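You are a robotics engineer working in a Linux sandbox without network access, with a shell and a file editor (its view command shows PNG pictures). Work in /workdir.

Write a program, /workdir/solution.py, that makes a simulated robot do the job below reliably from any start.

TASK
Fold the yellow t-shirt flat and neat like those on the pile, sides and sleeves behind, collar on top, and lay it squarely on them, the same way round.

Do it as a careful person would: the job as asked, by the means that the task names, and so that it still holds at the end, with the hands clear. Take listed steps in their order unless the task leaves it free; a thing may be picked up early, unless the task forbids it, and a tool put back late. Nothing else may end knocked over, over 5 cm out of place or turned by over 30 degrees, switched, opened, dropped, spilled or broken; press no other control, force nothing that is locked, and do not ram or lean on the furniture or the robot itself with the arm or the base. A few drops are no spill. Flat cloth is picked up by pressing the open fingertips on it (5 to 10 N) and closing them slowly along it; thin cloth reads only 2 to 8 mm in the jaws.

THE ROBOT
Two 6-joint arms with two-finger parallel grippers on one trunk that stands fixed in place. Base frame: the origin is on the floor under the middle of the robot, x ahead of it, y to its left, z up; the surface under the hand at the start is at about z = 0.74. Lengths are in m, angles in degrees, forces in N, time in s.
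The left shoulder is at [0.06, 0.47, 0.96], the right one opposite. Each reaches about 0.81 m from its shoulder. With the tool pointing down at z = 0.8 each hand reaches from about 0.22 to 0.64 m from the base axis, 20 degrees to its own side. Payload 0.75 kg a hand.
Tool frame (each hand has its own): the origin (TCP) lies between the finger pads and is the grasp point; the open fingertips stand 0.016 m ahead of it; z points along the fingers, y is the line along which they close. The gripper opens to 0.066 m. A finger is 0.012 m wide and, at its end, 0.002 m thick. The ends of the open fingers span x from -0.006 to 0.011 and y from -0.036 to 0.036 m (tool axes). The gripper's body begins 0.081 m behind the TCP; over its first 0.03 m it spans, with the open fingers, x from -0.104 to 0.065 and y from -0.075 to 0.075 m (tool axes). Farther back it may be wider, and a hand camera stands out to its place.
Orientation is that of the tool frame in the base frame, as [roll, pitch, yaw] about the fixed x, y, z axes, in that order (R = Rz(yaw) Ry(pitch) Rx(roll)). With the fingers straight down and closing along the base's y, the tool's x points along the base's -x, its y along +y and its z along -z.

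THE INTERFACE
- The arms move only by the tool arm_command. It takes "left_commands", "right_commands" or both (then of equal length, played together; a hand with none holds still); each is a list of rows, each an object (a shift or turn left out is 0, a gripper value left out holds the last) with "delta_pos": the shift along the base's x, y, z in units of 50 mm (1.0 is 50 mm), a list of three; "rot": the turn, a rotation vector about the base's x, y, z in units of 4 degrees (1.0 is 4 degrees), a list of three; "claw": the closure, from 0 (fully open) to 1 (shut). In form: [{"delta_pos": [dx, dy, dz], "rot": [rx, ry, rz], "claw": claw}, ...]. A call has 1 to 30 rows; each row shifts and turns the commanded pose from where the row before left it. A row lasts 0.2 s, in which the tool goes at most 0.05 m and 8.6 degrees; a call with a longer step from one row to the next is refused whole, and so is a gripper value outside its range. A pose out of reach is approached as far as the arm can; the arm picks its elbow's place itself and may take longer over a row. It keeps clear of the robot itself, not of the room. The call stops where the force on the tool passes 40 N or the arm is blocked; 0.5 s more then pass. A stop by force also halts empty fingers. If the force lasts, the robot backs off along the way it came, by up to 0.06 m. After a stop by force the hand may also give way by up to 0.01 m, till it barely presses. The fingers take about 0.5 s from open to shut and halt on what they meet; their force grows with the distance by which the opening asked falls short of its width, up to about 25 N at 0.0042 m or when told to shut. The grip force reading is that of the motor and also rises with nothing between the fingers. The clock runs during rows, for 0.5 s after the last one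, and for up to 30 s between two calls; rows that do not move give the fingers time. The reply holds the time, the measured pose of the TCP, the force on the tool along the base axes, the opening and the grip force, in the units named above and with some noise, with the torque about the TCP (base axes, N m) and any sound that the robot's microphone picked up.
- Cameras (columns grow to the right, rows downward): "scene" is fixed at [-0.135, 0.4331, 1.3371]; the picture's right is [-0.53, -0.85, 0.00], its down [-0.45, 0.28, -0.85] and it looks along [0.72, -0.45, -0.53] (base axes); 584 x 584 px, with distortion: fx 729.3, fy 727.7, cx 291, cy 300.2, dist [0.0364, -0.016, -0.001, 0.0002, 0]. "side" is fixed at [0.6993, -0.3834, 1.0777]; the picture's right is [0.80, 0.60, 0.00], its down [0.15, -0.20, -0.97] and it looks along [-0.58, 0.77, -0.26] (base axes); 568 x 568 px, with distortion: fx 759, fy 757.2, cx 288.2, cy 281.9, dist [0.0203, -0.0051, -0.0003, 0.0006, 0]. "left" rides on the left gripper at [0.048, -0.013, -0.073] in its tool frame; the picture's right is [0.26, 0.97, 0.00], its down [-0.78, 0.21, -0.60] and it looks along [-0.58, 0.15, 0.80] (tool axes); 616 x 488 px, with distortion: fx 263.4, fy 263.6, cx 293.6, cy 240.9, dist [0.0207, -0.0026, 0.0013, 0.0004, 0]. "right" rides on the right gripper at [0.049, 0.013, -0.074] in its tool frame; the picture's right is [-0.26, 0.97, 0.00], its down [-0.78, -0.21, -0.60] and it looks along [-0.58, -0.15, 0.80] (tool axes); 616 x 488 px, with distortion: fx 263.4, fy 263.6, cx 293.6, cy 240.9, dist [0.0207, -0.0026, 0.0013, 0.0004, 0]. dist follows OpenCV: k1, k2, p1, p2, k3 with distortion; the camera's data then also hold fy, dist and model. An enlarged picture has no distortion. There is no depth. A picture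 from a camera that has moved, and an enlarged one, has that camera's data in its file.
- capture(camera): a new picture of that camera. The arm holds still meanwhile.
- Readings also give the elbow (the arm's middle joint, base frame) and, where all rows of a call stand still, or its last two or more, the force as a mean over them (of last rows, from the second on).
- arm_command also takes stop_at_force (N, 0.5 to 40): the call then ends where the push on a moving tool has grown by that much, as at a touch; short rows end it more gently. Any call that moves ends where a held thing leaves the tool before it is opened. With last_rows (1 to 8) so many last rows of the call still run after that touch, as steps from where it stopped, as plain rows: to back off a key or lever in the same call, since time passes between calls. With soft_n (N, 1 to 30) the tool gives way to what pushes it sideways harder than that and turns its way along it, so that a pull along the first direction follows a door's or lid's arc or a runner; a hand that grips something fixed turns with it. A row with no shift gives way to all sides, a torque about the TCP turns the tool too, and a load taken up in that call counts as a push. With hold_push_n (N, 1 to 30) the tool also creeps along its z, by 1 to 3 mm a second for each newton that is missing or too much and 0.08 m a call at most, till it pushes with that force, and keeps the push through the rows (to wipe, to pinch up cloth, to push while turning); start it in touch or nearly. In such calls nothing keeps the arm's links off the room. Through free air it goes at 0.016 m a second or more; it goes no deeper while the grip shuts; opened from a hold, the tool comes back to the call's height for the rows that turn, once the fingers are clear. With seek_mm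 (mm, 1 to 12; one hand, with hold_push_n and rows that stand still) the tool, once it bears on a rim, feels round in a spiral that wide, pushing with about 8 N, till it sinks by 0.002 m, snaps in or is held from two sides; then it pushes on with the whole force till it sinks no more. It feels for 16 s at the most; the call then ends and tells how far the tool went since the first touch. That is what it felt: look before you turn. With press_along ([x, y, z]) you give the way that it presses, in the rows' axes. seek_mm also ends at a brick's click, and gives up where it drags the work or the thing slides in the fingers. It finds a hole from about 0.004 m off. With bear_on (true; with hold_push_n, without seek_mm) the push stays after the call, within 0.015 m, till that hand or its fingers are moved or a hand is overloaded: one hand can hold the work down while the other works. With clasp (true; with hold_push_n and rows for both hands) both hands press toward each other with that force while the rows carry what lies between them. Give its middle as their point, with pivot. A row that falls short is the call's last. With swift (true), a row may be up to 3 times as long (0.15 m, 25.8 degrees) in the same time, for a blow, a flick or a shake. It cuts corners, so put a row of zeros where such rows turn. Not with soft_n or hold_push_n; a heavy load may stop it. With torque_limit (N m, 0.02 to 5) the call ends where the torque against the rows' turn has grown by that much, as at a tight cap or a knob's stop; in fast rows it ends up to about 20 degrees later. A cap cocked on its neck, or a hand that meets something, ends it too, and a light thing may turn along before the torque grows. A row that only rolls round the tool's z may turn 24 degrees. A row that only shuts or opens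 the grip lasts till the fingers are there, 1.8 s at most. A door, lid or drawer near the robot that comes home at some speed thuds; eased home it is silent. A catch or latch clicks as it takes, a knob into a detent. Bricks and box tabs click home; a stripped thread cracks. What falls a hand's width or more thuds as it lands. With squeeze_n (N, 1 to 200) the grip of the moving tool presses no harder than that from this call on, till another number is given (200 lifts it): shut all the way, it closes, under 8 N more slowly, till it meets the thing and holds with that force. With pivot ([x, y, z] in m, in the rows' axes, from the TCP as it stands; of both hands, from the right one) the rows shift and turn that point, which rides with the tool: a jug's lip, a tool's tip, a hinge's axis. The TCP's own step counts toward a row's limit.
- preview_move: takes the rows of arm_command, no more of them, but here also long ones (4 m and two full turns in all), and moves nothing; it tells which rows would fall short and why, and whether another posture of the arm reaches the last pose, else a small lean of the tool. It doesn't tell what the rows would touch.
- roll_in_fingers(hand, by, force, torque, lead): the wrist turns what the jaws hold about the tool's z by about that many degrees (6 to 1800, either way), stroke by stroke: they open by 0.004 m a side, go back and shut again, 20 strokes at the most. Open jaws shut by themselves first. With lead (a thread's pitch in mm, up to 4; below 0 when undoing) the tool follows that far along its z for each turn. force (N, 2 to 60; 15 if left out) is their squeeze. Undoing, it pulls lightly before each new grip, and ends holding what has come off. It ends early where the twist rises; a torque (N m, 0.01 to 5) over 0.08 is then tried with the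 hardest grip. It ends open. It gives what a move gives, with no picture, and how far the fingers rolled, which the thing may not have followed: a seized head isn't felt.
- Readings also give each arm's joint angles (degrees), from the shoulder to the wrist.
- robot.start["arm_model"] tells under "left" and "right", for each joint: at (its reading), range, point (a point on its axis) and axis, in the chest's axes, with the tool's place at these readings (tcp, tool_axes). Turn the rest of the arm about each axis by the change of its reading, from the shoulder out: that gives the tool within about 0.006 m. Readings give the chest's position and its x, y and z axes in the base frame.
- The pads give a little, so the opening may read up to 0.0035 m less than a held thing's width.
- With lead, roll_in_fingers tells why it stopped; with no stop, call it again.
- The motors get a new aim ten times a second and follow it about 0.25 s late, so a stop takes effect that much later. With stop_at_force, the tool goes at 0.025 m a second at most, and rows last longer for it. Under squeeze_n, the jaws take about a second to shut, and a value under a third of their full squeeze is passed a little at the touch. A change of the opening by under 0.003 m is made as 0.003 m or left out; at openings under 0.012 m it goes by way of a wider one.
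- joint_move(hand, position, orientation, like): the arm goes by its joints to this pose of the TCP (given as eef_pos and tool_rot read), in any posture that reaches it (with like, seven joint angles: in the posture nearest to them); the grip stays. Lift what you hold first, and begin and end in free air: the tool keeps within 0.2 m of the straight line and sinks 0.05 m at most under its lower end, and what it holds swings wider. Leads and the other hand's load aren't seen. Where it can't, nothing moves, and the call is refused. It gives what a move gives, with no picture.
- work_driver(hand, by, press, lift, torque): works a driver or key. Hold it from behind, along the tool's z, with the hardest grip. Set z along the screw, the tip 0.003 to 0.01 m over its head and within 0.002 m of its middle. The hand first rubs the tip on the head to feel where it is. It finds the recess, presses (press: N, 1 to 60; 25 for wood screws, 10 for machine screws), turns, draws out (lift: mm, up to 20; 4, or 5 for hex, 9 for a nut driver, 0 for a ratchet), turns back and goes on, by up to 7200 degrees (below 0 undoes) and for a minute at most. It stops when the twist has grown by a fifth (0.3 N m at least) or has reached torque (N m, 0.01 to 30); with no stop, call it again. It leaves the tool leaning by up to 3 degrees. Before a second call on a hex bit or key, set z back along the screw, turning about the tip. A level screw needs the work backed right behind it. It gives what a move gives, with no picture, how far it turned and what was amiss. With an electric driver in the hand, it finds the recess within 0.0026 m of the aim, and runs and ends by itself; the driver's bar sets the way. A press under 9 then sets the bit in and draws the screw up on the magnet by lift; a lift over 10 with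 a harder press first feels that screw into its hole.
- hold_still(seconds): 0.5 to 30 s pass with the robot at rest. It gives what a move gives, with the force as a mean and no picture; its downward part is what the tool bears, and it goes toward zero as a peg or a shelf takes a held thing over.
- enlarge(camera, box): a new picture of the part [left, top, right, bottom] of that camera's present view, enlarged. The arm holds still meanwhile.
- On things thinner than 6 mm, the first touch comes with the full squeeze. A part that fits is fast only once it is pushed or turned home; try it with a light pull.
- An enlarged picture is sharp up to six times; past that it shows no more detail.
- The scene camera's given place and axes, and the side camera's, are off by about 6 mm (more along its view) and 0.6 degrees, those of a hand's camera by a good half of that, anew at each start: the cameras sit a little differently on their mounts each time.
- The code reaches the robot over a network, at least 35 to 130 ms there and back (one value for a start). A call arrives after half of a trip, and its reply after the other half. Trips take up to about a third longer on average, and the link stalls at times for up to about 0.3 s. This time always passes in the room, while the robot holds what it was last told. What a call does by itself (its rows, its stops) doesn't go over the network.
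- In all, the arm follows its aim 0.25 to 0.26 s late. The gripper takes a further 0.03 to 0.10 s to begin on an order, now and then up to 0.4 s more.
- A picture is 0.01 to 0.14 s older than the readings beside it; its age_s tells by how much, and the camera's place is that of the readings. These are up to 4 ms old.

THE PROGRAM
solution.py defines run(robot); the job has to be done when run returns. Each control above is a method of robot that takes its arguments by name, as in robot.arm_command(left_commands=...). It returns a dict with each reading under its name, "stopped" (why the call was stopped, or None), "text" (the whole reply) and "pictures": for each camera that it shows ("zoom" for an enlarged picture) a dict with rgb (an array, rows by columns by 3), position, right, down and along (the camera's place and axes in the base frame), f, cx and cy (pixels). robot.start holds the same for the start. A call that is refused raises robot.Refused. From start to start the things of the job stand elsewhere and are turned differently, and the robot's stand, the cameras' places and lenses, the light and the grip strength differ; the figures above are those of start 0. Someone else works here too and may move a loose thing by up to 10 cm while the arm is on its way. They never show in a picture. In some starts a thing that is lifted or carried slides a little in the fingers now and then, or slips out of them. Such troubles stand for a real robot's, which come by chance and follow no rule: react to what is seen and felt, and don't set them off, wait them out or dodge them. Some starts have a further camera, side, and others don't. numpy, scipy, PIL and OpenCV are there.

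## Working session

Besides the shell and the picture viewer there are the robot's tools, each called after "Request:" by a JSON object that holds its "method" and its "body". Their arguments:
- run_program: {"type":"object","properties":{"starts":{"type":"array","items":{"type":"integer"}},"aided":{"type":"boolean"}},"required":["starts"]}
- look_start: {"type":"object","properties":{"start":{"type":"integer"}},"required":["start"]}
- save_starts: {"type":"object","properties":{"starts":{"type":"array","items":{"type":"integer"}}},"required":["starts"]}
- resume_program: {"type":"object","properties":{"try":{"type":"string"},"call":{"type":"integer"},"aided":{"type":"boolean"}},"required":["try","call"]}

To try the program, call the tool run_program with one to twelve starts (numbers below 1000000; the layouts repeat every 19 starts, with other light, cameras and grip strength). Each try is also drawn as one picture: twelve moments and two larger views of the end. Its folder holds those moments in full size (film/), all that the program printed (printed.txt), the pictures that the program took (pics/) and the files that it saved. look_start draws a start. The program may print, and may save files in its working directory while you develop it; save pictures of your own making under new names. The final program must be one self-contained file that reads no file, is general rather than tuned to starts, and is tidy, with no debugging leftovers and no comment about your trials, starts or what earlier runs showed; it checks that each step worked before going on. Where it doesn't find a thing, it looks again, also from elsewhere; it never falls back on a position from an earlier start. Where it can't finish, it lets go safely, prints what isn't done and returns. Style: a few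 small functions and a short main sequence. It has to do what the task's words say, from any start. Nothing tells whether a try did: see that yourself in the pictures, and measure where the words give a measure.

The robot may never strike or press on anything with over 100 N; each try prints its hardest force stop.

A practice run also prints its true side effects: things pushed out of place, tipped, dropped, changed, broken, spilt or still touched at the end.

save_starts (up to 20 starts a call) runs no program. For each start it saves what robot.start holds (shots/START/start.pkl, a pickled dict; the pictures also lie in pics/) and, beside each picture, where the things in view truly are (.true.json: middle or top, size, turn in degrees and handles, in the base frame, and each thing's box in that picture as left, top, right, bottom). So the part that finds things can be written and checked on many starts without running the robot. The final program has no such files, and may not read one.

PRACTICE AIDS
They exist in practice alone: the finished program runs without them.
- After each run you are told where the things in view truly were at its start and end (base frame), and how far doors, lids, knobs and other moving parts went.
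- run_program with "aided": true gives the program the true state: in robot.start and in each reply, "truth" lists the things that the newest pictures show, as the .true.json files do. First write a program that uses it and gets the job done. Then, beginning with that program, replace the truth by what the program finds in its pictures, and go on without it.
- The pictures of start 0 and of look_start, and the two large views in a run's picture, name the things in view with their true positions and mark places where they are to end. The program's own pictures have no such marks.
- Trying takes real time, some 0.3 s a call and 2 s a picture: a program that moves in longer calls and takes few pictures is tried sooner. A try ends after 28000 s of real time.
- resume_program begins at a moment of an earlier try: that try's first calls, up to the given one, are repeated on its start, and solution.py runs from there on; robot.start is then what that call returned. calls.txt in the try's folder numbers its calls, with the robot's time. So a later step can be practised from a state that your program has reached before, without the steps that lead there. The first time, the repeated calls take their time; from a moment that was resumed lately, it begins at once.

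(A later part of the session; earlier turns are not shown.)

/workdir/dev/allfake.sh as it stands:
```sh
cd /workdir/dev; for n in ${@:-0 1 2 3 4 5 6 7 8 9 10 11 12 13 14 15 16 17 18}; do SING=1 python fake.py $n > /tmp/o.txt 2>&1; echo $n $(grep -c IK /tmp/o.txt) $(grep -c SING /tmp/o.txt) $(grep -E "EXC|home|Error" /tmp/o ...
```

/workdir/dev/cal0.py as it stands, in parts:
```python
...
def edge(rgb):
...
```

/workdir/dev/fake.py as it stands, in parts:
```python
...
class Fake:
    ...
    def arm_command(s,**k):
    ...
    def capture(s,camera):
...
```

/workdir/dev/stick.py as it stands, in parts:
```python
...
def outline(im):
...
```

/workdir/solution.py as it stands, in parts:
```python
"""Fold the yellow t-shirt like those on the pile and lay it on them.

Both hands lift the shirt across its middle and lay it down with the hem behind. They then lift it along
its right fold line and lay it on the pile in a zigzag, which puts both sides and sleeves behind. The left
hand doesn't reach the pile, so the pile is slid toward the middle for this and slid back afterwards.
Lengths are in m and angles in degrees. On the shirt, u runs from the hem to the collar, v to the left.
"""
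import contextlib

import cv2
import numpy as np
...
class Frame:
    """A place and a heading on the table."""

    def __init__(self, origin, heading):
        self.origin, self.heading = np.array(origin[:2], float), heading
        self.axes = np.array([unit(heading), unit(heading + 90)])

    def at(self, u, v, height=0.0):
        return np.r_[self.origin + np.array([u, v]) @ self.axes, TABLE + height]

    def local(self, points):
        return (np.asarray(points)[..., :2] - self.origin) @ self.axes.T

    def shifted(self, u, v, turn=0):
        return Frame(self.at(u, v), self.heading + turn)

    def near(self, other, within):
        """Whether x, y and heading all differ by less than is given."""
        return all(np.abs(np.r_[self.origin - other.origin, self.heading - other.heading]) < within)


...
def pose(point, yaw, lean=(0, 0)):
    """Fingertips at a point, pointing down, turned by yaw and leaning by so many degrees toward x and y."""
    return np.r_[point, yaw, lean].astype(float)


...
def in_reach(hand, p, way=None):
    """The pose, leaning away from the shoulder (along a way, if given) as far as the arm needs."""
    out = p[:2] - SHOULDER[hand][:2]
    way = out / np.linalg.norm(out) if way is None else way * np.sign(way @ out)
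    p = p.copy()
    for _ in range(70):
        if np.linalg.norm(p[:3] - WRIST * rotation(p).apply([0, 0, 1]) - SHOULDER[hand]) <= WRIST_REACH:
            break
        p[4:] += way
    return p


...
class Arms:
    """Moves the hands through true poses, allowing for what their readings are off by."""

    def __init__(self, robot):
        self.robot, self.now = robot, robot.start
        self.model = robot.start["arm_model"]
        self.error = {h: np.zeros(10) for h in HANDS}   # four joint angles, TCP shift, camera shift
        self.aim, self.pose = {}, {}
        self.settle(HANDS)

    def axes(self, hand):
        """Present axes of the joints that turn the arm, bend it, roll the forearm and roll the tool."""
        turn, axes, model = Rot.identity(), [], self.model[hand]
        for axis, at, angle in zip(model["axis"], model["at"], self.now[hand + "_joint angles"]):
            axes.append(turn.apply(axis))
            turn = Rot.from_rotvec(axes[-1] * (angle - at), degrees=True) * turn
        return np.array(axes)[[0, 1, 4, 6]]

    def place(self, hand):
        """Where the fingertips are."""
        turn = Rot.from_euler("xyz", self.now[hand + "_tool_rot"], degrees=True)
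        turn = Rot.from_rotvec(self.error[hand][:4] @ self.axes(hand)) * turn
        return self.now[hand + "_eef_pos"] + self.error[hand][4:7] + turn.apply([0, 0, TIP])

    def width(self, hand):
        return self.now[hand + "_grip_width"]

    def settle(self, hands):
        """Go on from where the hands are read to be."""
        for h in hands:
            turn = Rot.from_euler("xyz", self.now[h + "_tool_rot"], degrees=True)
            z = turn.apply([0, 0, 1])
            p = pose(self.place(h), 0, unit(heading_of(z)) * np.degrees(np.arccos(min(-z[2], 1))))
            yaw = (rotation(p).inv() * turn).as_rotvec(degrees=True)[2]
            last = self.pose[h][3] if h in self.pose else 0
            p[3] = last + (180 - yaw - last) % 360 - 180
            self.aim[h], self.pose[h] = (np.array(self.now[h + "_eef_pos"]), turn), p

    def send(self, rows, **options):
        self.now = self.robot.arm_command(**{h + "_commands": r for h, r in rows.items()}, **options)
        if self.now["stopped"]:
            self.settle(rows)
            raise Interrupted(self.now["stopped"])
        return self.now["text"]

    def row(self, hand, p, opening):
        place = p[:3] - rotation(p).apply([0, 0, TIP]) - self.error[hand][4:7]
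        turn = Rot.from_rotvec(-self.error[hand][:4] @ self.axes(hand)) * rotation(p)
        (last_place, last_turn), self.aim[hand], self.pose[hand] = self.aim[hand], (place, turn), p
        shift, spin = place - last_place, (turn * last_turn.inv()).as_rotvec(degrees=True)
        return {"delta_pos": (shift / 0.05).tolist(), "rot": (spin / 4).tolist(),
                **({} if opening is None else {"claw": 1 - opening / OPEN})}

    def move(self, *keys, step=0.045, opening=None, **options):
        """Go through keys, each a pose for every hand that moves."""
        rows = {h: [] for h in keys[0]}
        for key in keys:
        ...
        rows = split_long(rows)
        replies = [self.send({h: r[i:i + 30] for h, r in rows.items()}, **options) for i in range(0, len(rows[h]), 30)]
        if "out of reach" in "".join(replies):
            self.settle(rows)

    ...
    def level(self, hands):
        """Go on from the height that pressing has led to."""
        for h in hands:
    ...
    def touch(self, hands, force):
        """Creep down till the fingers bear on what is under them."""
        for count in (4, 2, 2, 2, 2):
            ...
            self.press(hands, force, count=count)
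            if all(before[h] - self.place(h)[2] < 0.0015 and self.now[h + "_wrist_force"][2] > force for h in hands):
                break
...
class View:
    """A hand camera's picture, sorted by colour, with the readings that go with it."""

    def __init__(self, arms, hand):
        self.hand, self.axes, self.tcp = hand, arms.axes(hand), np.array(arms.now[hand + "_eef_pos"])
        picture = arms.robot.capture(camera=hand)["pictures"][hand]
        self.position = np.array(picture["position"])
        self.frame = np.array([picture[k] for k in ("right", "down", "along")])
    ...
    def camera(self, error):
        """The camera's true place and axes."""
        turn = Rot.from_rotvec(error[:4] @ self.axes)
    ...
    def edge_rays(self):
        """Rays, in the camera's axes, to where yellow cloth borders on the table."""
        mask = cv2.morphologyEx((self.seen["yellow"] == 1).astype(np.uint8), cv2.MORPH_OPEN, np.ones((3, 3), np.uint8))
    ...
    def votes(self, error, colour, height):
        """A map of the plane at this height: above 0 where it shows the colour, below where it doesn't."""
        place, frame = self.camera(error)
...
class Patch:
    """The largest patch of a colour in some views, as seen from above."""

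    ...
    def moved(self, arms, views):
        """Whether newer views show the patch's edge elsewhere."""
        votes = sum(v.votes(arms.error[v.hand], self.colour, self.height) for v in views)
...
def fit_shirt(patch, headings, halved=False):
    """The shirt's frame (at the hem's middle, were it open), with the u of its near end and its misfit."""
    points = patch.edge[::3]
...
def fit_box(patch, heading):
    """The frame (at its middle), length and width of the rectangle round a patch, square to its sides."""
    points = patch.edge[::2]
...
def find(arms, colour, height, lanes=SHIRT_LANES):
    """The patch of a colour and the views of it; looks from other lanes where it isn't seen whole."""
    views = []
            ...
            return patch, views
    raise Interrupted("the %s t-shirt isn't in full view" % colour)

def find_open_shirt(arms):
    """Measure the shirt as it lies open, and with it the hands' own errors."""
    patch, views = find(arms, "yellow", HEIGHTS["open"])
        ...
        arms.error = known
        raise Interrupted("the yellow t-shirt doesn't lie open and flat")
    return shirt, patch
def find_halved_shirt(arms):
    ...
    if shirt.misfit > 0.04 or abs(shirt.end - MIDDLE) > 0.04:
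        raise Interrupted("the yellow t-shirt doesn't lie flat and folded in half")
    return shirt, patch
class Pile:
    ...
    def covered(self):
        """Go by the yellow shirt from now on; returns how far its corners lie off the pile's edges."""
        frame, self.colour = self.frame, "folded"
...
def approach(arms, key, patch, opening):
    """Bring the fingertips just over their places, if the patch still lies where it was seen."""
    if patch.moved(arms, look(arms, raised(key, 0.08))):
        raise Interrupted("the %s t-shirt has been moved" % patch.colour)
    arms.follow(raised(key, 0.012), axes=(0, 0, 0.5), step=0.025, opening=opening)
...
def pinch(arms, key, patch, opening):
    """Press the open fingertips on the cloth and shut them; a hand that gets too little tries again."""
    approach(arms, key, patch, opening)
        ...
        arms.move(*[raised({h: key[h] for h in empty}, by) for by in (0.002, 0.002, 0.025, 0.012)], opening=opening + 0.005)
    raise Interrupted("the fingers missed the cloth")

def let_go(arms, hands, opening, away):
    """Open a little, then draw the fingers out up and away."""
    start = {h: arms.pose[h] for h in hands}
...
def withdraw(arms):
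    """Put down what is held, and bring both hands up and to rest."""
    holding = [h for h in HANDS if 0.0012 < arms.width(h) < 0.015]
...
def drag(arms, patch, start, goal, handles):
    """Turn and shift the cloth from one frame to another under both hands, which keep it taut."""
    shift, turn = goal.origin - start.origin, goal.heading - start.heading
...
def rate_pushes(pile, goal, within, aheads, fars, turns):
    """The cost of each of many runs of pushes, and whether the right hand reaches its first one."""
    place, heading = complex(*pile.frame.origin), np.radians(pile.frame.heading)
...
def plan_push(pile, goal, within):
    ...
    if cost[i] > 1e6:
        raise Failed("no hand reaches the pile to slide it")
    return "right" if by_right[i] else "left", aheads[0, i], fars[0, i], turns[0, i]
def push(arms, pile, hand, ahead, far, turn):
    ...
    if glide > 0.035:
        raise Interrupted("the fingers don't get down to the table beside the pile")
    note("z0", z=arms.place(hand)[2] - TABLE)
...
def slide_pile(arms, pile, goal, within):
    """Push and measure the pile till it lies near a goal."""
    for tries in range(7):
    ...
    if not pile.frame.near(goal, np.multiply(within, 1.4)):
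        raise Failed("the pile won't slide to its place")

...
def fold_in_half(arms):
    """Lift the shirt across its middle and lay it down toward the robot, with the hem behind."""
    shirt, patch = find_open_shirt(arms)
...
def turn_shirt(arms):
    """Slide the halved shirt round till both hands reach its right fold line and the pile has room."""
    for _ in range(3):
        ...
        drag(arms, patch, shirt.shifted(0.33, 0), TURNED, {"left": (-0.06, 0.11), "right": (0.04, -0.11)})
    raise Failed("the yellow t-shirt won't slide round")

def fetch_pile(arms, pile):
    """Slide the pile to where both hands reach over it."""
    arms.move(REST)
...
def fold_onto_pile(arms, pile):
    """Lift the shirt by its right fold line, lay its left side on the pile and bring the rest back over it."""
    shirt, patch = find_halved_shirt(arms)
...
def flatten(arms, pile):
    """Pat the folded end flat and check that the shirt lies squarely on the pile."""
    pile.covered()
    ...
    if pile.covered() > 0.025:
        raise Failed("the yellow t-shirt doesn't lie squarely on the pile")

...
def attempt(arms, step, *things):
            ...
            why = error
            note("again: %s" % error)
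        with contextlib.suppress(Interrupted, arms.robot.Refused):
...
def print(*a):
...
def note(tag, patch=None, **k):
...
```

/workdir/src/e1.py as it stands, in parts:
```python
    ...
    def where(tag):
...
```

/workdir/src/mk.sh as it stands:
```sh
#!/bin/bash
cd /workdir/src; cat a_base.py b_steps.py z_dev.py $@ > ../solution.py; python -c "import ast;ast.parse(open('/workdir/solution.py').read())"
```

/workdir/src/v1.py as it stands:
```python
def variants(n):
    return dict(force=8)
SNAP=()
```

```bash
cd /workdir; cp src/a_base.py src/a_o4.py; cp src/b_steps.py src/b_o4.py; cat > src/a_base.py <<'E'
"""Fold the yellow t-shirt like those on the pile and lay it on them.

Both hands lift the shirt across its middle and lay it down with the hem behind. They then lift it along
its right fold line and lay it on the pile in a zigzag, which puts both sides and sleeves behind. The left
hand doesn't reach the pile, so the pile is slid toward the middle for this and slid back afterwards.
All collars are taken to point roughly away from the robot.

Lengths are in m and angles in degrees. On a shirt, u runs from the hem to the collar and v to the left.
A pose is a place for the fingertips with a yaw and a lean; a key gives a pose for each hand that moves.
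"""
import contextlib

import cv2
import numpy as np
from scipy.optimize import least_squares
from scipy.spatial.transform import Rotation as Rot

HANDS = ("left", "right")
SIDE = {"left": 1, "right": -1}
SHOULDER = {"left": np.array([0.06, 0.47, 0.96]), "right": np.array([0.06, -0.47, 0.96])}
TABLE = 0.74
TIP = 0.016                         # fingertips ahead of the TCP
WRIST, WRIST_REACH = 0.216, 0.58    # the wrist behind the fingertips, and at most from the shoulder
OPEN, EMPTY, FIRM = 0.066, 0.0012, 0.0026   # openings: wide, shut on nothing, shut on enough cloth
DOWN = [0, 0, -1]

HALF_OUTLINE = np.array([(0, 0.166), (0.261, 0.166), (0.246, 0.203), (0.341, 0.262), (0.398, 0.168),
                         (0.439, 0.064), (0.450, 0.056), (0.439, 0.033), (0.435, 0)])
OUTLINE = np.vstack([HALF_OUTLINE, HALF_OUTLINE[-2::-1] * [1, -1]])
LENGTH = 0.45
MIDDLE, FOLD = 0.216, 0.09          # the u of the fold across and the v of the side folds
PILE_LENGTH, PILE_WIDTH, PILE_HEIGHT = 0.229, 0.189, 0.042
HEIGHTS = {"open": 0.003, "halved": 0.005, "red": 0.036, "folded": 0.056}   # of each outline over the table

CELL, MAP_CORNER, MAP_SHAPE = 0.002, np.array([0.1, -0.8]), (400, 750)      # the map of the table
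FINGERS = [[(-1.3, 0.18), (-0.36, -0.22), (-0.2, -0.12), (-0.37, 1), (-1.3, 1)],
           [(0.25, -0.4), (1.3, -0.43), (1.3, 1), (0.78, 1), (0.25, -0.19)]]   # in the right camera's view


class Failed(Exception):
    """A step can't be done."""


class Interrupted(Exception):
    """A step went wrong in a way that a fresh start may mend."""


def unit(heading):
    return np.array([np.cos(np.radians(heading)), np.sin(np.radians(heading))])


class Frame:
    """A place and a heading on the table."""

    def __init__(self, origin, heading):
        self.origin, self.heading = np.array(origin[:2], float), heading
        self.axes = np.array([unit(heading), unit(heading + 90)])

    def at(self, u, v, height=0.0):
        return np.r_[self.origin + np.array([u, v]) @ self.axes, TABLE + height]

    def local(self, points):
        return (np.asarray(points)[..., :2] - self.origin) @ self.axes.T

    def shifted(self, u, v, turn=0):
        return Frame(self.at(u, v), self.heading + turn)

    def near(self, other, within):
        """Whether x, y and heading all differ by less than is given."""
        return all(np.abs(np.r_[self.origin - other.origin, self.heading - other.heading]) < within)


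# ---------------------------------------------------------------- moving

def pose(point, yaw, lean=(0, 0)):
    """Fingertips at a point, pointing down, turned by yaw and leaning by so many degrees toward x and y."""
    return np.r_[point, yaw, lean].astype(float)


def rotation(p):
    return Rot.from_rotvec([p[5], -p[4], 0], degrees=True) * Rot.from_euler("yz", [180, p[3]], degrees=True)


def in_reach(hand, p, way=None):
    """The pose, leaning away from the shoulder (along a way, if given) as far as the arm needs."""
    out = p[:2] - SHOULDER[hand][:2]
    way = out / np.linalg.norm(out) if way is None else way * np.sign(way @ out)
    p = p.copy()
    for _ in range(70):
        if np.linalg.norm(p[:3] - WRIST * rotation(p).apply([0, 0, 1]) - SHOULDER[hand]) <= WRIST_REACH:
            break
        p[4:] += way
    return p


def raised(key, by):
    return {h: p + [0, 0, by, 0, 0, 0] for h, p in key.items()}


def split_long(rows):
    """The same rows, each split where one hand's is longer than a row may be."""
    out = {h: [] for h in rows}
    for both in zip(*rows.values()):
        parts = 1 + int(max(max(np.linalg.norm(r["delta_pos"]), np.linalg.norm(r["rot"]) / 2.1) for r in both))
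        for h, r in zip(rows, both):
            out[h] += [{**r, **{k: [x / parts for x in r[k]] for k in ("delta_pos", "rot")}}] * parts
    return out


class Arms:
    """Moves the hands through true poses, allowing for what their readings are off by."""

    def __init__(self, robot):
        self.robot, self.now = robot, robot.start
        self.model = robot.start["arm_model"]
        self.error = {h: np.zeros(10) for h in HANDS}   # four joint angles, TCP shift, camera shift
        self.aim, self.pose = {}, {}                    # last commanded, in the readings' terms and in true ones
        self.settle(HANDS)

    def axes(self, hand):
        """Present axes of the joints that turn the arm, bend it, roll the forearm and roll the tool."""
        turn, axes, model = Rot.identity(), [], self.model[hand]
        for axis, at, angle in zip(model["axis"], model["at"], self.now[hand + "_joint angles"]):
            axes.append(turn.apply(axis))
            turn = Rot.from_rotvec(axes[-1] * (angle - at), degrees=True) * turn
        return np.array(axes)[[0, 1, 4, 6]]

    def place(self, hand):
        """Where the fingertips are."""
        turn = Rot.from_euler("xyz", self.now[hand + "_tool_rot"], degrees=True)
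        turn = Rot.from_rotvec(self.error[hand][:4] @ self.axes(hand)) * turn
        return self.now[hand + "_eef_pos"] + self.error[hand][4:7] + turn.apply([0, 0, TIP])

    def width(self, hand):
        return self.now[hand + "_grip_width"]

    def settle(self, hands):
        """Go on from where the hands are read to be."""
        for h in hands:
            turn = Rot.from_euler("xyz", self.now[h + "_tool_rot"], degrees=True)
            x, y, z = turn.apply([0, 0, 1])
            p = pose(self.place(h), 0, unit(np.degrees(np.arctan2(y, x))) * np.degrees(np.arccos(min(-z, 1))))
            yaw = (rotation(p).inv() * turn).as_rotvec(degrees=True)[2]
            last = self.pose[h][3] if h in self.pose else 0
            p[3] = last + (180 - yaw - last) % 360 - 180
            self.aim[h], self.pose[h] = (np.array(self.now[h + "_eef_pos"]), turn), p

    def send(self, rows, **options):
        self.now = self.robot.arm_command(**{h + "_commands": r for h, r in rows.items()}, **options)
        if self.now["stopped"]:
            self.settle(rows)
            raise Interrupted(self.now["stopped"])
        return self.now["text"]

    def row(self, hand, p, opening):
        """The command that leads from the last pose to this one."""
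        place = p[:3] - rotation(p).apply([0, 0, TIP]) - self.error[hand][4:7]
        turn = Rot.from_rotvec(-self.error[hand][:4] @ self.axes(hand)) * rotation(p)
        (last_place, last_turn), self.aim[hand], self.pose[hand] = self.aim[hand], (place, turn), p
        shift, spin = place - last_place, (turn * last_turn.inv()).as_rotvec(degrees=True)
        return {"delta_pos": (shift / 0.05).tolist(), "rot": (spin / 4).tolist(),
                **({} if opening is None else {"claw": 1 - opening / OPEN})}

    def move(self, *keys, step=0.045, opening=None, **options):
        """Go through keys, by at most a step in each row."""
        rows = {h: [] for h in keys[0]}
        for key in keys:
            ends = {h: (self.pose[h], in_reach(h, p)) for h, p in key.items()}
            count = max(int(max(np.linalg.norm((b - a)[:3]) / step, np.linalg.norm((b - a)[3:]) / 7)) + 1
                        for a, b in ends.values())
            for h, (a, b) in ends.items():
                rows[h] += [self.row(h, a + (b - a) * (i + 1) / count, opening) for i in range(count)]
        rows = split_long(rows)
        replies = [self.send({h: r[i:i + 30] for h, r in rows.items()}, **options)
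                   for i in range(0, max(map(len, rows.values())), 30)]
        if "out of reach" in "".join(replies):
            self.settle(rows)

    def follow(self, *keys, axes, **options):
        """Go through keys, making up along each axis for that share of how far the soft joints now lag."""
        lag = {h: np.r_[np.clip(self.pose[h][:3] - self.place(h), -0.015, 0.015) * axes, 0, 0, 0] for h in keys[0]}
        self.move(*[{h: p + lag[h] for h, p in key.items()} for key in keys], **options)

    def trim(self, key):
        """Make up for what the soft joints leave sideways between the hands and their poses."""
        for _ in range(2):
            miss = {h: (p[:3] - self.place(h)) * (1, 1, 0) for h, p in key.items()}
            if max(np.linalg.norm(m) for m in miss.values()) < 0.002:
                break
            self.move({h: self.pose[h] + np.r_[m, 0, 0, 0] for h, m in miss.items()})

    def press(self, hands, force, row=None, count=1):
        self.send({h: [row or {}] * count for h in hands}, hold_push_n=force, press_along=DOWN)
        self.level(hands)

    def level(self, hands):
        """Go on from the height that pressing has led to."""
        for h in hands:
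            self.aim[h][0][2] = self.now[h + "_eef_pos"][2]
            self.pose[h][2] = self.place(h)[2]

    def touch(self, hands, force):
        """Creep down till the fingers bear on what is under them."""
        for count in (4, 2, 2, 2, 2):
            before = {h: self.place(h)[2] for h in hands}
            self.press(hands, force, count=count)
            if all(before[h] - self.place(h)[2] < 0.0015 and self.now[h + "_wrist_force"][2] > force for h in hands):
                break


# ---------------------------------------------------------------- seeing

def sort_colours(rgb, fingers):
    """For each thing looked for, a picture that is 1 on it, -1 on what lies round it and near 0 elsewhere."""
    r, g, b = cv2.split(np.log(cv2.GaussianBlur(rgb.astype(np.float32), (0, 0), 0.8) + 6))
    yellow = (g - b > 0.45) & (g - b - 1.4 * (r - g) > 0.25)
    red = (r - g > 0.5) & (r - 2 * g + b > 0.35)
    teal = g - r > 0.35
    wood = (g - b > 0.14) & (r - g > 0.12) & (r > np.log(45)) & ~yellow & ~red
    signs = {"yellow": (yellow, wood | teal), "red": (red, wood | teal), "folded": (yellow, wood | teal | red)}
    return {name: np.select([own, fingers == 1, around], [1, 0, -1], -0.05).astype(np.float32)
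            for name, (own, around) in signs.items()}


def blobs(mask):
    """The mask without its specks, and the outlines of what is left."""
    mask = cv2.morphologyEx(mask.astype(np.uint8), cv2.MORPH_OPEN, np.ones((3, 3), np.uint8))
    return mask, cv2.findContours(mask, cv2.RETR_EXTERNAL, cv2.CHAIN_APPROX_NONE)[0]


class View:
    """A hand camera's picture, sorted by colour, with the readings that go with it."""

    def __init__(self, arms, hand):
        self.hand, self.axes, self.tcp = hand, arms.axes(hand), np.array(arms.now[hand + "_eef_pos"])
        picture = arms.robot.capture(camera=hand)["pictures"][hand]
        self.position = np.array(picture["position"])
        self.frame = np.array([picture[k] for k in ("right", "down", "along")])
        self.lens = np.array([[picture["f"], 0, picture["cx"]],
                              [0, picture.get("fy", picture["f"]), picture["cy"]], [0, 0, 1]])
        self.dist = np.array(picture.get("dist", np.zeros(5)), float)
        fingers = np.zeros(picture["rgb"].shape[:2], np.uint8)
        for finger in FINGERS:
            corners = np.array(finger) * [-SIDE[hand], 1] * picture["f"] + self.lens[:2, 2]
            cv2.fillPoly(fingers, [corners.astype(np.int32)], 1)
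        self.seen = sort_colours(picture["rgb"], fingers)

    def camera(self, error):
        """The camera's true place and axes."""
        turn = Rot.from_rotvec(error[:4] @ self.axes)
        place = self.tcp + error[4:7] + turn.apply(self.position - self.tcp + error[7:] @ self.frame)
        return place, turn.apply(self.frame)

    def edge_rays(self):
        """Rays, in the camera's axes, to where yellow cloth borders on the table."""
        pixels = [np.zeros((0, 2))]
        for line in (c[:, 0].astype(float) for c in blobs(self.seen["yellow"] == 1)[1] if cv2.contourArea(c) > 200):
            out = (np.roll(line, -3, 0) - np.roll(line, 3, 0))[:, ::-1] * [-1, 1]
            out /= np.linalg.norm(out, axis=1, keepdims=True) + 1e-9
            col, row = np.round(line + 5 * out).astype(int).T + 6
            pixels.append((line + 0.5 * out)[np.pad(self.seen["yellow"] == -1, 6)[row, col]])
        pixels = np.vstack(pixels)[::6]
        if not len(pixels):
            return np.zeros((0, 3))
        return np.c_[cv2.undistortPoints(pixels[:, None], self.lens, self.dist)[:, 0], np.ones(len(pixels))]

    def votes(self, error, colour, height):
        """A map of the plane at this height: above 0 where it shows the colour, below where it doesn't."""
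        place, frame = self.camera(error)
        x, y = (np.indices(MAP_SHAPE, np.float32).T * CELL + (MAP_CORNER - place[:2]).astype(np.float32)).T
        drop = TABLE + height - place[2]
        right, down, along = (a[0] * x + a[1] * y + a[2] * drop for a in frame)
        a, b = right / np.maximum(along, 1e-3), down / np.maximum(along, 1e-3)
        r2 = np.minimum(a * a + b * b, 4)
        bulge = 1 + self.dist[0] * r2 + self.dist[1] * r2 * r2
        col, row = (np.clip(c * bulge * self.lens[i, i] + self.lens[i, 2], -9, 9999).astype(np.float32)
                    for i, c in enumerate((a, b)))
        steepness = drop ** 2 / (drop ** 2 + x * x + y * y)
        return cv2.remap(self.seen[colour], col, row, cv2.INTER_LINEAR) * steepness ** 4


class Patch:
    """The largest patch of a colour in some views, as seen from above."""

    def __init__(self, arms, views, colour, height):
        self.colour, self.height = colour, height
        votes = self.votes(arms, views)
        mask, lines = blobs(votes > 0)
        line = max(lines, key=cv2.contourArea, default=np.zeros((1, 1, 2), np.int32))
        filled = cv2.drawContours(np.zeros_like(mask), [line], -1, 1, cv2.FILLED)
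        self.centre = np.argwhere(filled).mean(0) * CELL + MAP_CORNER
        self.mask, self.clear = mask & filled, (votes < 0).astype(np.uint8) & (1 - filled)
        sure = cv2.dilate(self.clear, np.ones((7, 7), np.uint8))[line[:, 0, 1], line[:, 0, 0]] > 0
        self.edge = line[sure, 0, ::-1] * CELL + MAP_CORNER
        self.whole = filled.sum() * CELL ** 2 > 0.015 and sure.mean() > 0.85

    def votes(self, arms, views):
        return sum(view.votes(arms.error[view.hand], self.colour, self.height) for view in views)

    def moved(self, arms, views):
        """Whether newer views show the patch's edge elsewhere."""
        votes = self.votes(arms, views)
        inside, beside = (cv2.erode(m, np.ones((13, 13), np.uint8)) == 1 for m in (self.mask, self.clear))
        return (inside & (votes < -0.1) | beside & (votes > 0.1)).sum() * CELL ** 2 > 0.0006


def outside(points):
    """How far each point (u, v) lies outside the open shirt's outline."""
    sides = np.roll(OUTLINE, -1, 0) - OUTLINE
    off = points[:, None] - OUTLINE
    off = off - np.clip((off * sides).sum(2) / (sides ** 2).sum(1), 0, 1)[..., None] * sides
    nearest = np.linalg.norm(off, axis=2).argmin(1)
    off, side = off[np.arange(len(points)), nearest], sides[nearest]
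    return np.linalg.norm(off, axis=1) * np.sign(side[:, 0] * off[:, 1] - side[:, 1] * off[:, 0])


def fit_shirt(patch, headings, halved=False):
    """The shirt's frame (at the hem's middle, were it open), with the u of its near end and its misfit."""
    points = patch.edge[::3]

    def misfit(x):
        uv = Frame(x, x[2]).local(points)
        return np.maximum(outside(uv), x[3] - uv[:, 0]) if halved else outside(uv)

    def fit(heading):
        guess = Frame(patch.centre, heading)
        x = np.r_[guess.at(guess.local(points)[:, 0].max() - LENGTH, 0)[:2], heading, halved * LENGTH / 2]
        for soft in (0.01, 0.003):
            found = least_squares(misfit, x, x_scale=[0.01, 0.01, 2, 0.01], loss="cauchy", f_scale=soft, max_nfev=40)
            x = found.x
        return found

    x = min(map(fit, headings), key=lambda found: found.cost).x
    shirt = Frame(x, x[2])
    shirt.end, shirt.misfit = x[3], np.percentile(np.abs(misfit(x)), 80)
    return shirt


def fit_box(patch, heading):
    """The frame (at its middle), length and width of the rectangle round a patch, square to its sides."""
    def misfit(x):
        return (np.abs(Frame(x, x[2]).local(patch.edge[::2])) - x[3:] / 2).max(1)

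    def bounds(heading):
        low, high = np.percentile(Frame((0, 0), heading).local(patch.edge), [0.5, 99.5], axis=0)
        return np.r_[Frame((0, 0), heading).at(*(low + high) / 2)[:2], heading, high - low]

    x = min((bounds(heading + turn) for turn in range(-45, 45, 2)), key=lambda x: x[3] * x[4])
    x = bounds(least_squares(misfit, x, x_scale=[0.01, 0.01, 2, 0.01, 0.01], loss="cauchy", f_scale=0.003).x[2])
    box = Frame(x, x[2])
    box.length, box.width = x[3:]
    return box


def calibrate(arms, shirt, views):
    """What each hand's readings are off by, from views of the shirt lying open."""
    spread = np.tile(np.r_[np.radians([1.5, 1.5, 2.5, 2.5]), [0.003] * 3, 0.003, 0.003, 0.007], 2)
    seen = [(view, view.edge_rays()) for view in views]

    def errors(x):
        return dict(zip(HANDS, (x[:20] * spread).reshape(2, 10)))

    def cost(x, soft):
        frame, off = shirt.shifted(x[20] / 100, x[21] / 100, x[22]), []
        for view, rays in seen:
            place, axes = view.camera(errors(x)[view.hand])
            rays = rays @ axes
            ahead = rays * ((TABLE + HEIGHTS["open"] - place[2]) / np.minimum(rays[:, 2:], -0.05))
            off.append(outside(frame.local(place + ahead)) / np.linalg.norm(ahead, axis=1) / 0.012)
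        off = np.concatenate(off)
        return np.r_[off / (1 + (off / soft) ** 2) ** 0.25, x[:20], x[20:] / 20]

    x = np.zeros(23)
    for soft in (3, 0.4):
        x = least_squares(cost, x, args=(soft,), max_nfev=8).x
    return errors(x)
E
cat > src/b_steps.py <<'E'


# ---------------------------------------------------------------- looking

SHIRT_LANES = {"left": 0.2, "right": -0.1}
REST = {"left": pose((0.36, 0.3, 1.05), -20), "right": pose((0.36, -0.4, 1.05), 20)}


def look(arms, key):
    arms.move(key, key, opening=OPEN)
    return [View(arms, h) for h in key]


def scan(arms, lanes):
    """Views from three stops along a lane (its y) for each hand named."""
    stops = [(0.33, -12), (0.40, -3), (0.47, 6)]
    if np.mean([arms.pose[h][0] for h in lanes]) > 0.4:
        stops.reverse()
    return [view for x, lean in stops
            for view in look(arms, {h: pose((x, y, 1.095), -20 * SIDE[h], (lean, 0)) for h, y in lanes.items()})]


def find(arms, colour, height, lanes):
    """The patch of a colour and the views of it; looks from other lanes where it isn't seen whole."""
    views = []
    for shift in (0, -0.08, 0.08):
        views += scan(arms, {h: y + shift for h, y in lanes.items()})
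        patch = Patch(arms, views, colour, height)
        if patch.whole:
            return patch, views
    raise Interrupted("the %s t-shirt isn't in full view" % colour)


def find_open_shirt(arms):
    """Measure the shirt as it lies open, and with it the hands' own errors."""
    patch, views = find(arms, "yellow", HEIGHTS["open"], SHIRT_LANES)
    views += look(arms, {h: pose((0.42, 0.07 + 0.23 * side, 1.07), -80 * side, (2, -10 * side))
                         for h, side in SIDE.items()})
    shirt, known = fit_shirt(patch, range(-60, 61, 30)), arms.error
    arms.error = calibrate(arms, shirt, views)
    patch = Patch(arms, views, "yellow", HEIGHTS["open"])
    shirt = fit_shirt(patch, [shirt.heading]) if patch.whole else None
    note("open", shirt=shirt, misfit=shirt.misfit, patch=patch)
    if not shirt or shirt.misfit > 0.012:
        arms.error = known
        raise Interrupted("the yellow t-shirt doesn't lie open and flat")
    return shirt, patch


def find_halved_shirt(arms):
    patch, _ = find(arms, "yellow", HEIGHTS["halved"], SHIRT_LANES)
    shirt = fit_shirt(patch, range(-100, 21, 15), halved=True)
    note("half", shirt=shirt, fold=shirt.end, misfit=shirt.misfit, patch=patch)
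    if shirt.misfit > 0.04 or abs(shirt.end - MIDDLE) > 0.04:
        raise Interrupted("the yellow t-shirt doesn't lie flat and folded in half")
    return shirt, patch


class Pile:
    """The pile's frame, kept up to date from pictures of the shirt on its top."""

    def __init__(self, arms):
        self.arms, self.colour = arms, "red"
        self.offset = (0, 0, 0)     # of the pile from the shirt on its top
        self.home = None            # where it lay before it was first pushed
        self.frame = self.top = self.patch = None

    def measure(self):
        lane = min(self.frame.origin[1], -0.1) if self.frame else REST["right"][1]
        self.patch, _ = find(self.arms, self.colour, HEIGHTS[self.colour], {"right": lane})
        self.top = fit_box(self.patch, self.frame.heading if self.frame else 0)
        note("pile" if self.colour == "red" else "result", shirt=self.top, length=self.top.length, width=self.top.width, patch=self.patch)
        if self.colour == "red" and max(abs(self.top.length - PILE_LENGTH), abs(self.top.width - PILE_WIDTH)) > 0.03:
            raise Interrupted("the pile's outline isn't clear")
        self.frame = self.top.shifted(*self.offset)

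    def covered(self):
        """Go by the yellow shirt from now on; returns how far its corners lie off the pile's edges."""
        frame, self.colour = self.frame, "folded"
        self.measure()
        self.frame, self.offset = frame, (*self.top.local(frame.origin), frame.heading - self.top.heading)
        corners = [self.top.at(u * self.top.length, v * self.top.width) for u in (-0.5, 0.5) for v in (-0.5, 0.5)]
        note("offset", at=frame.local(self.top.origin), turn=self.top.heading - frame.heading, corners=np.abs(frame.local(corners)) - [PILE_LENGTH / 2, PILE_WIDTH / 2])
        return np.abs(np.abs(frame.local(corners)) - [PILE_LENGTH / 2, PILE_WIDTH / 2]).max()


# ---------------------------------------------------------------- handling cloth

def approach(arms, key, patch, opening):
    """Bring the fingertips just over their places, if the patch still lies where it was seen."""
    if patch.moved(arms, look(arms, raised(key, 0.08))):
        raise Interrupted("the %s t-shirt has been moved" % patch.colour)
    arms.follow(raised(key, 0.012), axes=(0, 0, 0.5), step=0.025, opening=opening)
    arms.trim(key)


def pinch(arms, key, patch, opening):
    """Press the open fingertips on the cloth and shut them; a hand that gets too little tries again."""
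    approach(arms, key, patch, opening)
    empty = key
    for force in (8, 9, 10):
        arms.touch(empty, force)
        arms.press(empty, force, {"claw": 1})
        note("pinch", widths=[arms.width(h) for h in key], miss=[arms.place(h) - key[h][:3] for h in key])
        empty = {h: p for h, p in key.items() if arms.width(h) < FIRM}
        if not empty:
            return
        arms.move(*[raised(empty, by) for by in (0.002, 0.002, 0.025, 0.012)], opening=opening + 0.005)
    raise Interrupted("the fingers missed the cloth")


def carry(arms, *keys, step=0.03):
    """Go through keys and check that both hands still hold the cloth."""
    arms.move(*keys, step=step)
    if min(map(arms.width, HANDS)) < EMPTY:
        raise Interrupted("the cloth slipped from the fingers")


def let_go(arms, hands, opening, away):
    """Open a little, then draw the fingers out up and away."""
    start = {h: arms.pose[h] for h in hands}
    arms.move({h: p + np.r_[0.2 * away, 0, 0, 0, 0] for h, p in start.items()}, step=0.0015, opening=opening)
    arms.move(*[{h: p + np.r_[away, up, 0, 0, 0] for h, p in start.items()} for up in (0.04, 0.1)], step=0.025)


def withdraw(arms):
    """Put down what is held, and bring both hands up and to rest."""
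    holding = [h for h in HANDS if EMPTY < arms.width(h) < 0.015]
    if holding:
        arms.move({h: raised(arms.pose, min(TABLE + 0.07 - arms.pose[h][2], 0))[h] for h in holding}, step=0.03)
        let_go(arms, holding, 0.03, np.zeros(2))
    arms.move({h: raised(arms.pose, max(TABLE + 0.2 - arms.pose[h][2], 0))[h] for h in HANDS}, REST, opening=OPEN)


def drag(arms, patch, start, goal, handles):
    """Turn and shift the cloth from one frame to another under both hands, which keep it taut."""
    shift, turn = goal.origin - start.origin, goal.heading - start.heading

    def key(part, heights):
        frame, taut = Frame(start.origin + part * shift, start.heading + part * turn), 1 + 0.013 * min(1, 4 * part)
        return {h: pose(frame.at(*taut * np.array(handles[h]), heights[h]), frame.heading + 20) for h in HANDS}

    approach(arms, key(0, dict.fromkeys(HANDS, patch.height)), patch, 0.03)
    arms.touch(HANDS, 3)
    heights = {h: arms.pose[h][2] - TABLE for h in HANDS}
    parts = np.linspace(0, 1, int(max(abs(turn) / 4, np.linalg.norm(shift) / 0.02)) + 2)[1:]
    arms.move(*[key(part, heights) for part in parts], hold_push_n=3, press_along=DOWN)
    arms.level(HANDS)
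    arms.move(raised(arms.pose, 0.1))


# ---------------------------------------------------------------- sliding the pile
# A push goes ahead (1, -1, i or -i, as u + iv) so far, along an arc on which the pile turns (radians).

PUSH_LEAN = 14


def push_spot(ahead, far, turn):
    """Where on the pile's edge a push has to bear, as u + iv."""
    half = np.where(np.real(ahead) != 0, PILE_LENGTH, PILE_WIDTH) / 2
    return -ahead * (half + 0.009j * turn / (far + 1e-9))


def rate_pushes(pile, goal, within, aheads, fars, turns):
    """The cost of each of many runs of pushes, and whether the right hand reaches its first one."""
    place, heading = complex(*pile.frame.origin), np.radians(pile.frame.heading)
    rightmost, cost, by_right = min(place.imag, goal.origin[1], -0.52) - 0.02, 0, []
    least_lean = -10 if pile.colour == "red" else 10

    def wrists(lean):
        back = WRIST * np.sin(np.radians(lean))
        return np.array([at + (spot - (back + gap) * ahead) * np.exp(1j * angle)
                         for at, angle, gap in ((*start, 0.04), (place, heading, 0))])

    def reach(hand, lean):
        return abs(wrists(lean) - complex(*SHOULDER[hand][:2]))

    for ahead, far, turn in zip(aheads, fars, turns):
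        spot, start = push_spot(ahead, far, turn), (place, heading)
        place, heading = place + far * ahead * np.exp(1j * (heading + turn / 2)), heading + turn
        longest = WRIST_REACH - 0.015 * bool(by_right)
        left = reach("left", 36).max(0) < longest
        right = (reach("right", least_lean).max(0) < longest) & (reach("right", PUSH_LEAN).min(0) > 0.16)
        free = ((wrists(25).real.min(0) > 0.18 + 0.07 * abs(ahead.imag)) & (place.real > 0.31)
                & (rightmost < place.imag) & (place.imag < -0.08) & (abs(heading) < 0.8))
        cost = cost + (far > 0) * (3 + 3 * far + abs(turn) + abs(ahead.real) + 1e6 * ~(free & (left | right)))
        by_right.append(right)
    misses = [place.real - goal.origin[0], place.imag - goal.origin[1], np.degrees(heading) - goal.heading]
    cost += sum(2 * (miss / most) ** 2 + 6 * (miss / most) ** 4 for miss, most in zip(misses, within))
    return cost, by_right[0]


def plan_push(pile, goal, within):
    """The hand for and the first of up to three pushes that bring the pile to a goal, bred from random ones."""
    rng, shape = np.random.default_rng(0), (3, 40000)
    aheads, bends = rng.choice([1j, -1j, 1, -1], shape, p=[0.4, 0.4, 0.1, 0.1]), rng.uniform(-1, 1, shape)
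    fars = rng.uniform(0.02, 0.35, shape) * (rng.random(shape) < [[1], [0.8], [0.4]])
    best = np.arange(shape[1])
    for spread in (0, 0.25, 0.15, 0.08, 0.04):
        aheads, fars, bends = aheads[:, best], fars[:, best], bends[:, best]
        fars = np.clip(fars * np.exp(spread * rng.normal(size=shape)), 0.02 * (fars > 0), 0.35)
        bends = np.clip(bends + spread * rng.normal(size=shape), -1, 1)
        turns = bends * fars * np.where(aheads.real == 0, 1, 0.5) * [[5], [4.2], [4.2]]
        cost, by_right = rate_pushes(pile, goal, within, aheads, fars, turns)
        best = np.tile(np.argsort(cost)[:1000], 40)
    i = best[0]
    note("plan", cost=cost[i], arcs=[[a.real, a.imag, f, np.degrees(t)] for a, f, t in zip(aheads[:, i], fars[:, i], turns[:, i]) if f])
    if cost[i] > 1e6:
        raise Failed("no hand reaches the pile to slide it")
    return "right" if by_right[i] else "left", aheads[0, i], fars[0, i], turns[0, i]


def arc(frame, ahead, far, turn):
    """The frames that a push leads through."""
    count, frames = int(far / 0.015) + 1, [frame]
    step = far * ahead / count / np.sinc(turn / 2 / np.pi) * np.exp(0.5j * turn / count)
    for _ in range(count):
        frames.append(frames[-1].shifted(step.real, step.imag, np.degrees(turn) / count))
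    return frames


def feel_table(arms, hand):
    """Touch the table; returns the height at which the fingers glide just clear of it."""
    arms.touch([hand], 6)
    note("z0", z=arms.place(hand)[2] - TABLE)
    if arms.place(hand)[2] - TABLE > 0.029:
        raise Interrupted("the fingers don't get down to the table")
    return max(arms.place(hand)[2] - TABLE + 0.006, 0.005)


def push(arms, pile, hand, ahead, far, turn):
    """Push the pile by the foot of one edge with the open fingers."""
    spot, frames, lean = push_spot(ahead, far, turn), arc(pile.frame, ahead, far, turn), PUSH_LEAN

    def key(frame, gap, height):
        at, yaw = spot - gap * ahead, frame.heading + 90 * ahead.imag
        way = np.array([ahead.real, ahead.imag]) @ frame.axes
        return {hand: in_reach(hand, pose(frame.at(at.real, at.imag, height), yaw, lean * way), way)}

    if hand == "left":
        lean = max(lean, np.linalg.norm(key(frames[-1], 0, 0)[hand][4:]))
        arms.move({"right": REST["right"]})
    note("push", hand=SIDE[hand], ahead=[ahead.real, ahead.imag], far=far, aside=0, turn=np.degrees(turn), goal=frames[-1])
    approach(arms, key(frames[0], 0.04, 0.002), pile.patch, OPEN)
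    glide = feel_table(arms, hand)
    arms.move(key(frames[0], 0.04, glide + 0.025), key(frames[0], 0.035, glide + 0.01))
    arms.follow(key(frames[0], 0.016, glide), axes=(0.5, 0.5, 0.5))
    pile.home = pile.home or pile.frame
    for i in range(0, len(frames), 3):
        height, high = arms.pose[hand][2] - TABLE, arms.place(hand)[2] - TABLE - glide
        note("z", z=high + glide, lag=height - high - glide, f=np.round(arms.now[hand + "_wrist_force"]))
        if high > 0.006 and i > 0:      # fingers that sink while they push jam the pile: back off to sink
            arms.move(key(frames[i - 1], 0.022, height))
            height -= high
            arms.move(key(frames[i - 1], 0.022, height))
        heights = np.linspace(height, height + max(-0.8 * high, 0.0005), 4)[1:]
        pile.frame = frames[i:i + 3][-1]
        arms.follow(*[key(frame, 0, z) for frame, z in zip(frames[i:i + 3], heights)], axes=(0.5, 0.5, 0))
    note("pushed", miss=arms.place(hand) - key(frames[-1], 0, 0)[hand][:3], lean=np.linalg.norm(arms.pose[hand][4:]))
    arms.follow(key(frames[-1], 0.035, glide + 0.01), key(frames[-1], 0.04, 0.12), axes=(0, 0, 1))
    if hand == "left":
        arms.move({"left": REST["left"]})


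def slide_pile(arms, pile, goal, within):
    """Push and measure the pile till it lies near a goal."""
    for tries in range(7):
        if pile.frame.near(goal, np.multiply(within, 1 + 0.1 * max(tries - 3, 0))):
            return
        push(arms, pile, *plan_push(pile, goal, within))
        pile.measure()
    if not pile.frame.near(goal, np.multiply(within, 1.4)):
        raise Failed("the pile won't slide to its place")


# ---------------------------------------------------------------- the steps

HALVED = Frame((0.33, 0.1), 0)      # the middle of the fold across, once it is made
TURNED = Frame((0.45, 0.16), -85)   # the middle of the halved shirt, when its right fold line is picked up


def fold_in_half(arms):
    """Lift the shirt across its middle and lay it down toward the robot, with the hem behind."""
    shirt, patch = find_open_shirt(arms)

    def key(frame, u, height, tip=0, half=0.152):
        return {h: in_reach(h, pose(frame.at(u, side * half, height), frame.heading - 90 * side,
                                    np.array([tip, -8 * side]) @ frame.axes), frame.axes[0])
                for h, side in SIDE.items()}

    pinch(arms, key(shirt, MIDDLE, HEIGHTS["open"], half=0.15), patch, 0.045)
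    carry(arms, key(shirt, MIDDLE + 0.03, 0.13), key(HALVED, 0.24, 0.27), step=0.04)
    note("hang1", widths=[arms.width(h) for h in HANDS], z=[arms.place(h)[2] for h in HANDS])
    carry(arms, *[key(HALVED, u, z, 10) for u, z in ((0.22, 0.205), (0.13, 0.155), (0.03, 0.05), (0, 0.012))])
    note("laid", widths=[arms.width(h) for h in HANDS])
    let_go(arms, HANDS, 0.025, -0.012 * HALVED.axes[0])


def turn_shirt(arms):
    """Slide the halved shirt round till both hands reach its right fold line and the pile has room."""
    for _ in range(4):
        shirt, patch = find_halved_shirt(arms)
        middle = shirt.shifted(0.33, 0)
        if middle.near(TURNED, (0.03, 0.025, 12)):
            return
        drag(arms, patch, middle, TURNED, {"left": (-0.06, 0.11), "right": (0.04, -0.11)})
    raise Failed("the yellow t-shirt won't slide round")


def fetch_pile(arms, pile):
    """Slide the pile to where both hands reach over it."""
    arms.move(REST)
    pile.measure()
    goal = Frame((np.clip(pile.frame.origin[0] - 0.04, 0.39, 0.42), -0.12), -18)
    slide_pile(arms, pile, goal, (0.03, 0.018, 13))


def fold_onto_pile(arms, pile):
    """Lift the shirt by its right fold line, lay its left side on the pile and bring the rest back over it."""
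    shirt, patch = find_halved_shirt(arms)
    ends = {"left": shirt.end + 0.02, "right": min(0.39, 2 * shirt.end - 0.03)}     # the right hand holds the hem too
    top = pile.frame.shifted(0.0015, 0.002, -1.5).shifted(-PILE_LENGTH / 2 - shirt.end, 0)
    between = Frame((shirt.at(0.3, 0) + top.at(0.3, 0)) / 2, (shirt.heading + top.heading) / 2).shifted(-0.3, 0)

    def key(frame, v, height, tip=0, skew=0, taut=0.002, way=None):
        return {h: in_reach(h, pose(frame.at(u - SIDE[h] * taut, v + skew * (h == "left"), height), frame.heading,
                                    np.array([4 + 10 * SIDE[h], tip]) @ frame.axes), way) for h, u in ends.items()}

    def over(v, height, **options):
        return key(top, v, PILE_HEIGHT + height, **options)

    pinch(arms, key(shirt, -FOLD, HEIGHTS["halved"], taut=0, way=shirt.axes[0]), patch, 0.05)
    carry(arms, key(shirt, 0.03 - FOLD, 0.15), key(shirt, -0.04, 0.25), key(between, 0, 0.385), over(-0.08, 0.35),
          step=0.04)
    note("hang2", widths=[arms.width(h) for h in HANDS], miss=[arms.place(h) - arms.pose[h][:3] for h in HANDS], lean=[np.linalg.norm(arms.pose[h][4:]) for h in HANDS])
    # The stiff folded end leads on a shallow slope, so that it trails on the pile and doesn't buckle.
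    carry(arms, over(-0.078, 0.335), over(-0.034, 0.278, skew=0.008), over(0.02, 0.25, skew=0.016),
          over(0.119, 0.19, skew=0.037))
    carry(arms, over(0.06, 0.125, tip=10), over(0.01, 0.075, tip=15), over(-0.053, 0.048, tip=15))
    arms.follow(over(-0.07, 0.02, tip=15, skew=-0.009), axes=(0.7, 0.7, 0.7), step=0.02)
    note("on pile", widths=[arms.width(h) for h in HANDS], lean=[arms.pose[h][4:] @ top.axes.T for h in HANDS])
    let_go(arms, HANDS, 0.03, -0.015 * top.axes[1])
    arms.move({"left": REST["left"]})


def pat_flat(arms, pile):
    """Pat the folded end flat and check that the shirt lies squarely on the pile."""
    pile.covered()
    u, heading = 0.016 - pile.top.length / 2, pile.top.heading
    arms.move(*[{"right": pose(pile.top.at(u, v, PILE_HEIGHT + 0.004 + up), heading)}
                for v in (0.048, 0.02, -0.015, -0.048) for up in (0.05, 0.01, 0, 0, 0.04, 0.07)])
    if pile.covered() > 0.025:
        raise Failed("the yellow t-shirt doesn't lie squarely on the pile")


def return_pile(arms, pile):
    """Slide the pile back to where it lay and take the hands away."""
    if pile.home:
        pile.measure()
        slide_pile(arms, pile, pile.home, (0.025, 0.025, 15))
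    withdraw(arms)


def attempt(step, arms, *things):
    """Do a step, letting go and starting it afresh where it is interrupted; tells whether it got done."""
    for _ in range(4):
        try:
            step(arms, *things)
            return True
        except (Failed, Interrupted, arms.robot.Refused) as error:
            why = error
            note("again: %s" % error)
        with contextlib.suppress(Interrupted, arms.robot.Refused):
            arms.settle(HANDS)
            withdraw(arms)
        if isinstance(why, Failed):
            break
    print("Not done: %s (%s)." % (step.__name__.replace("_", " "), why))
    return False


def run(robot):
    arms = Arms(robot)
    pile = Pile(arms)
    folded = (attempt(fold_in_half, arms)
              and attempt(turn_shirt, arms)
              and attempt(fetch_pile, arms, pile)
              and attempt(fold_onto_pile, arms, pile)
              and attempt(pat_flat, arms, pile))
    attempt(return_pile, arms, pile)
    if not folded:
        print("Not done: the yellow t-shirt doesn't lie neatly folded on the pile.")
E
cat > src/final.sh <<'E'
#!/bin/bash
cd /workdir/src; cat a_base.py b_steps.py | grep -vE '^\s*note\(' > ../solution.py; python -m py_compile ../solution.py; rm -rf ../__pycache__
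E
bash src/final.sh; wc solution.py; awk 'length>120{print FILENAME": "FNR": "length}' solution.py; python -m pyflakes solution.py 2>&1 | head; grep -n "note\|V\[" solution.py; bash src/mk.sh v1.py; timeout 560 bash dev/allfake.sh 2>&1 | tail -20 | cut -c1-200; grep -h -A3 "slip\|left the\|again" runs/031_start10/log.txt | head -8 | cut -c1-250
```

```text
  753  4649 36052 solution.py
python3.13: No module named pyflakes
0 0 0 KeyError: 'heading_of'
1 0 0 KeyError: 'heading_of'
2 0 0 KeyError: 'heading_of'
3 0 0 KeyError: 'heading_of'
4 0 0 KeyError: 'heading_of'
5 0 0 KeyError: 'heading_of'
6 0 0 KeyError: 'heading_of'
7 0 0 KeyError: 'heading_of'
8 0 0 KeyError: 'heading_of'
9 0 0 KeyError: 'heading_of'
10 0 0 KeyError: 'heading_of'
11 0 0 KeyError: 'heading_of'
12 0 0 KeyError: 'heading_of'
13 0 0 KeyError: 'heading_of'
14 0 0 KeyError: 'heading_of'
15 0 0 KeyError: 'heading_of'
16 0 0 KeyError: 'heading_of'
17 0 0 KeyError: 'heading_of'
18 0 0 KeyError: 'heading_of'
   NOTE stopped in row 10 (right hand): the held thing left the tool; the commanded pose is now the measured one #23 [[0.564, 0.254, 1.018], [0.558, -0.053, 0.993]]
Traceback (most recent call last):
  File "solution.py", line 729, in run
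    try: (dev_run if 'dev_run' in globals() else _run)(robot)
--
<run_path>.Interrupted: stopped in row 10 (right hand): the held thing left the tool; the commanded pose is now the measured one

wall 198
```

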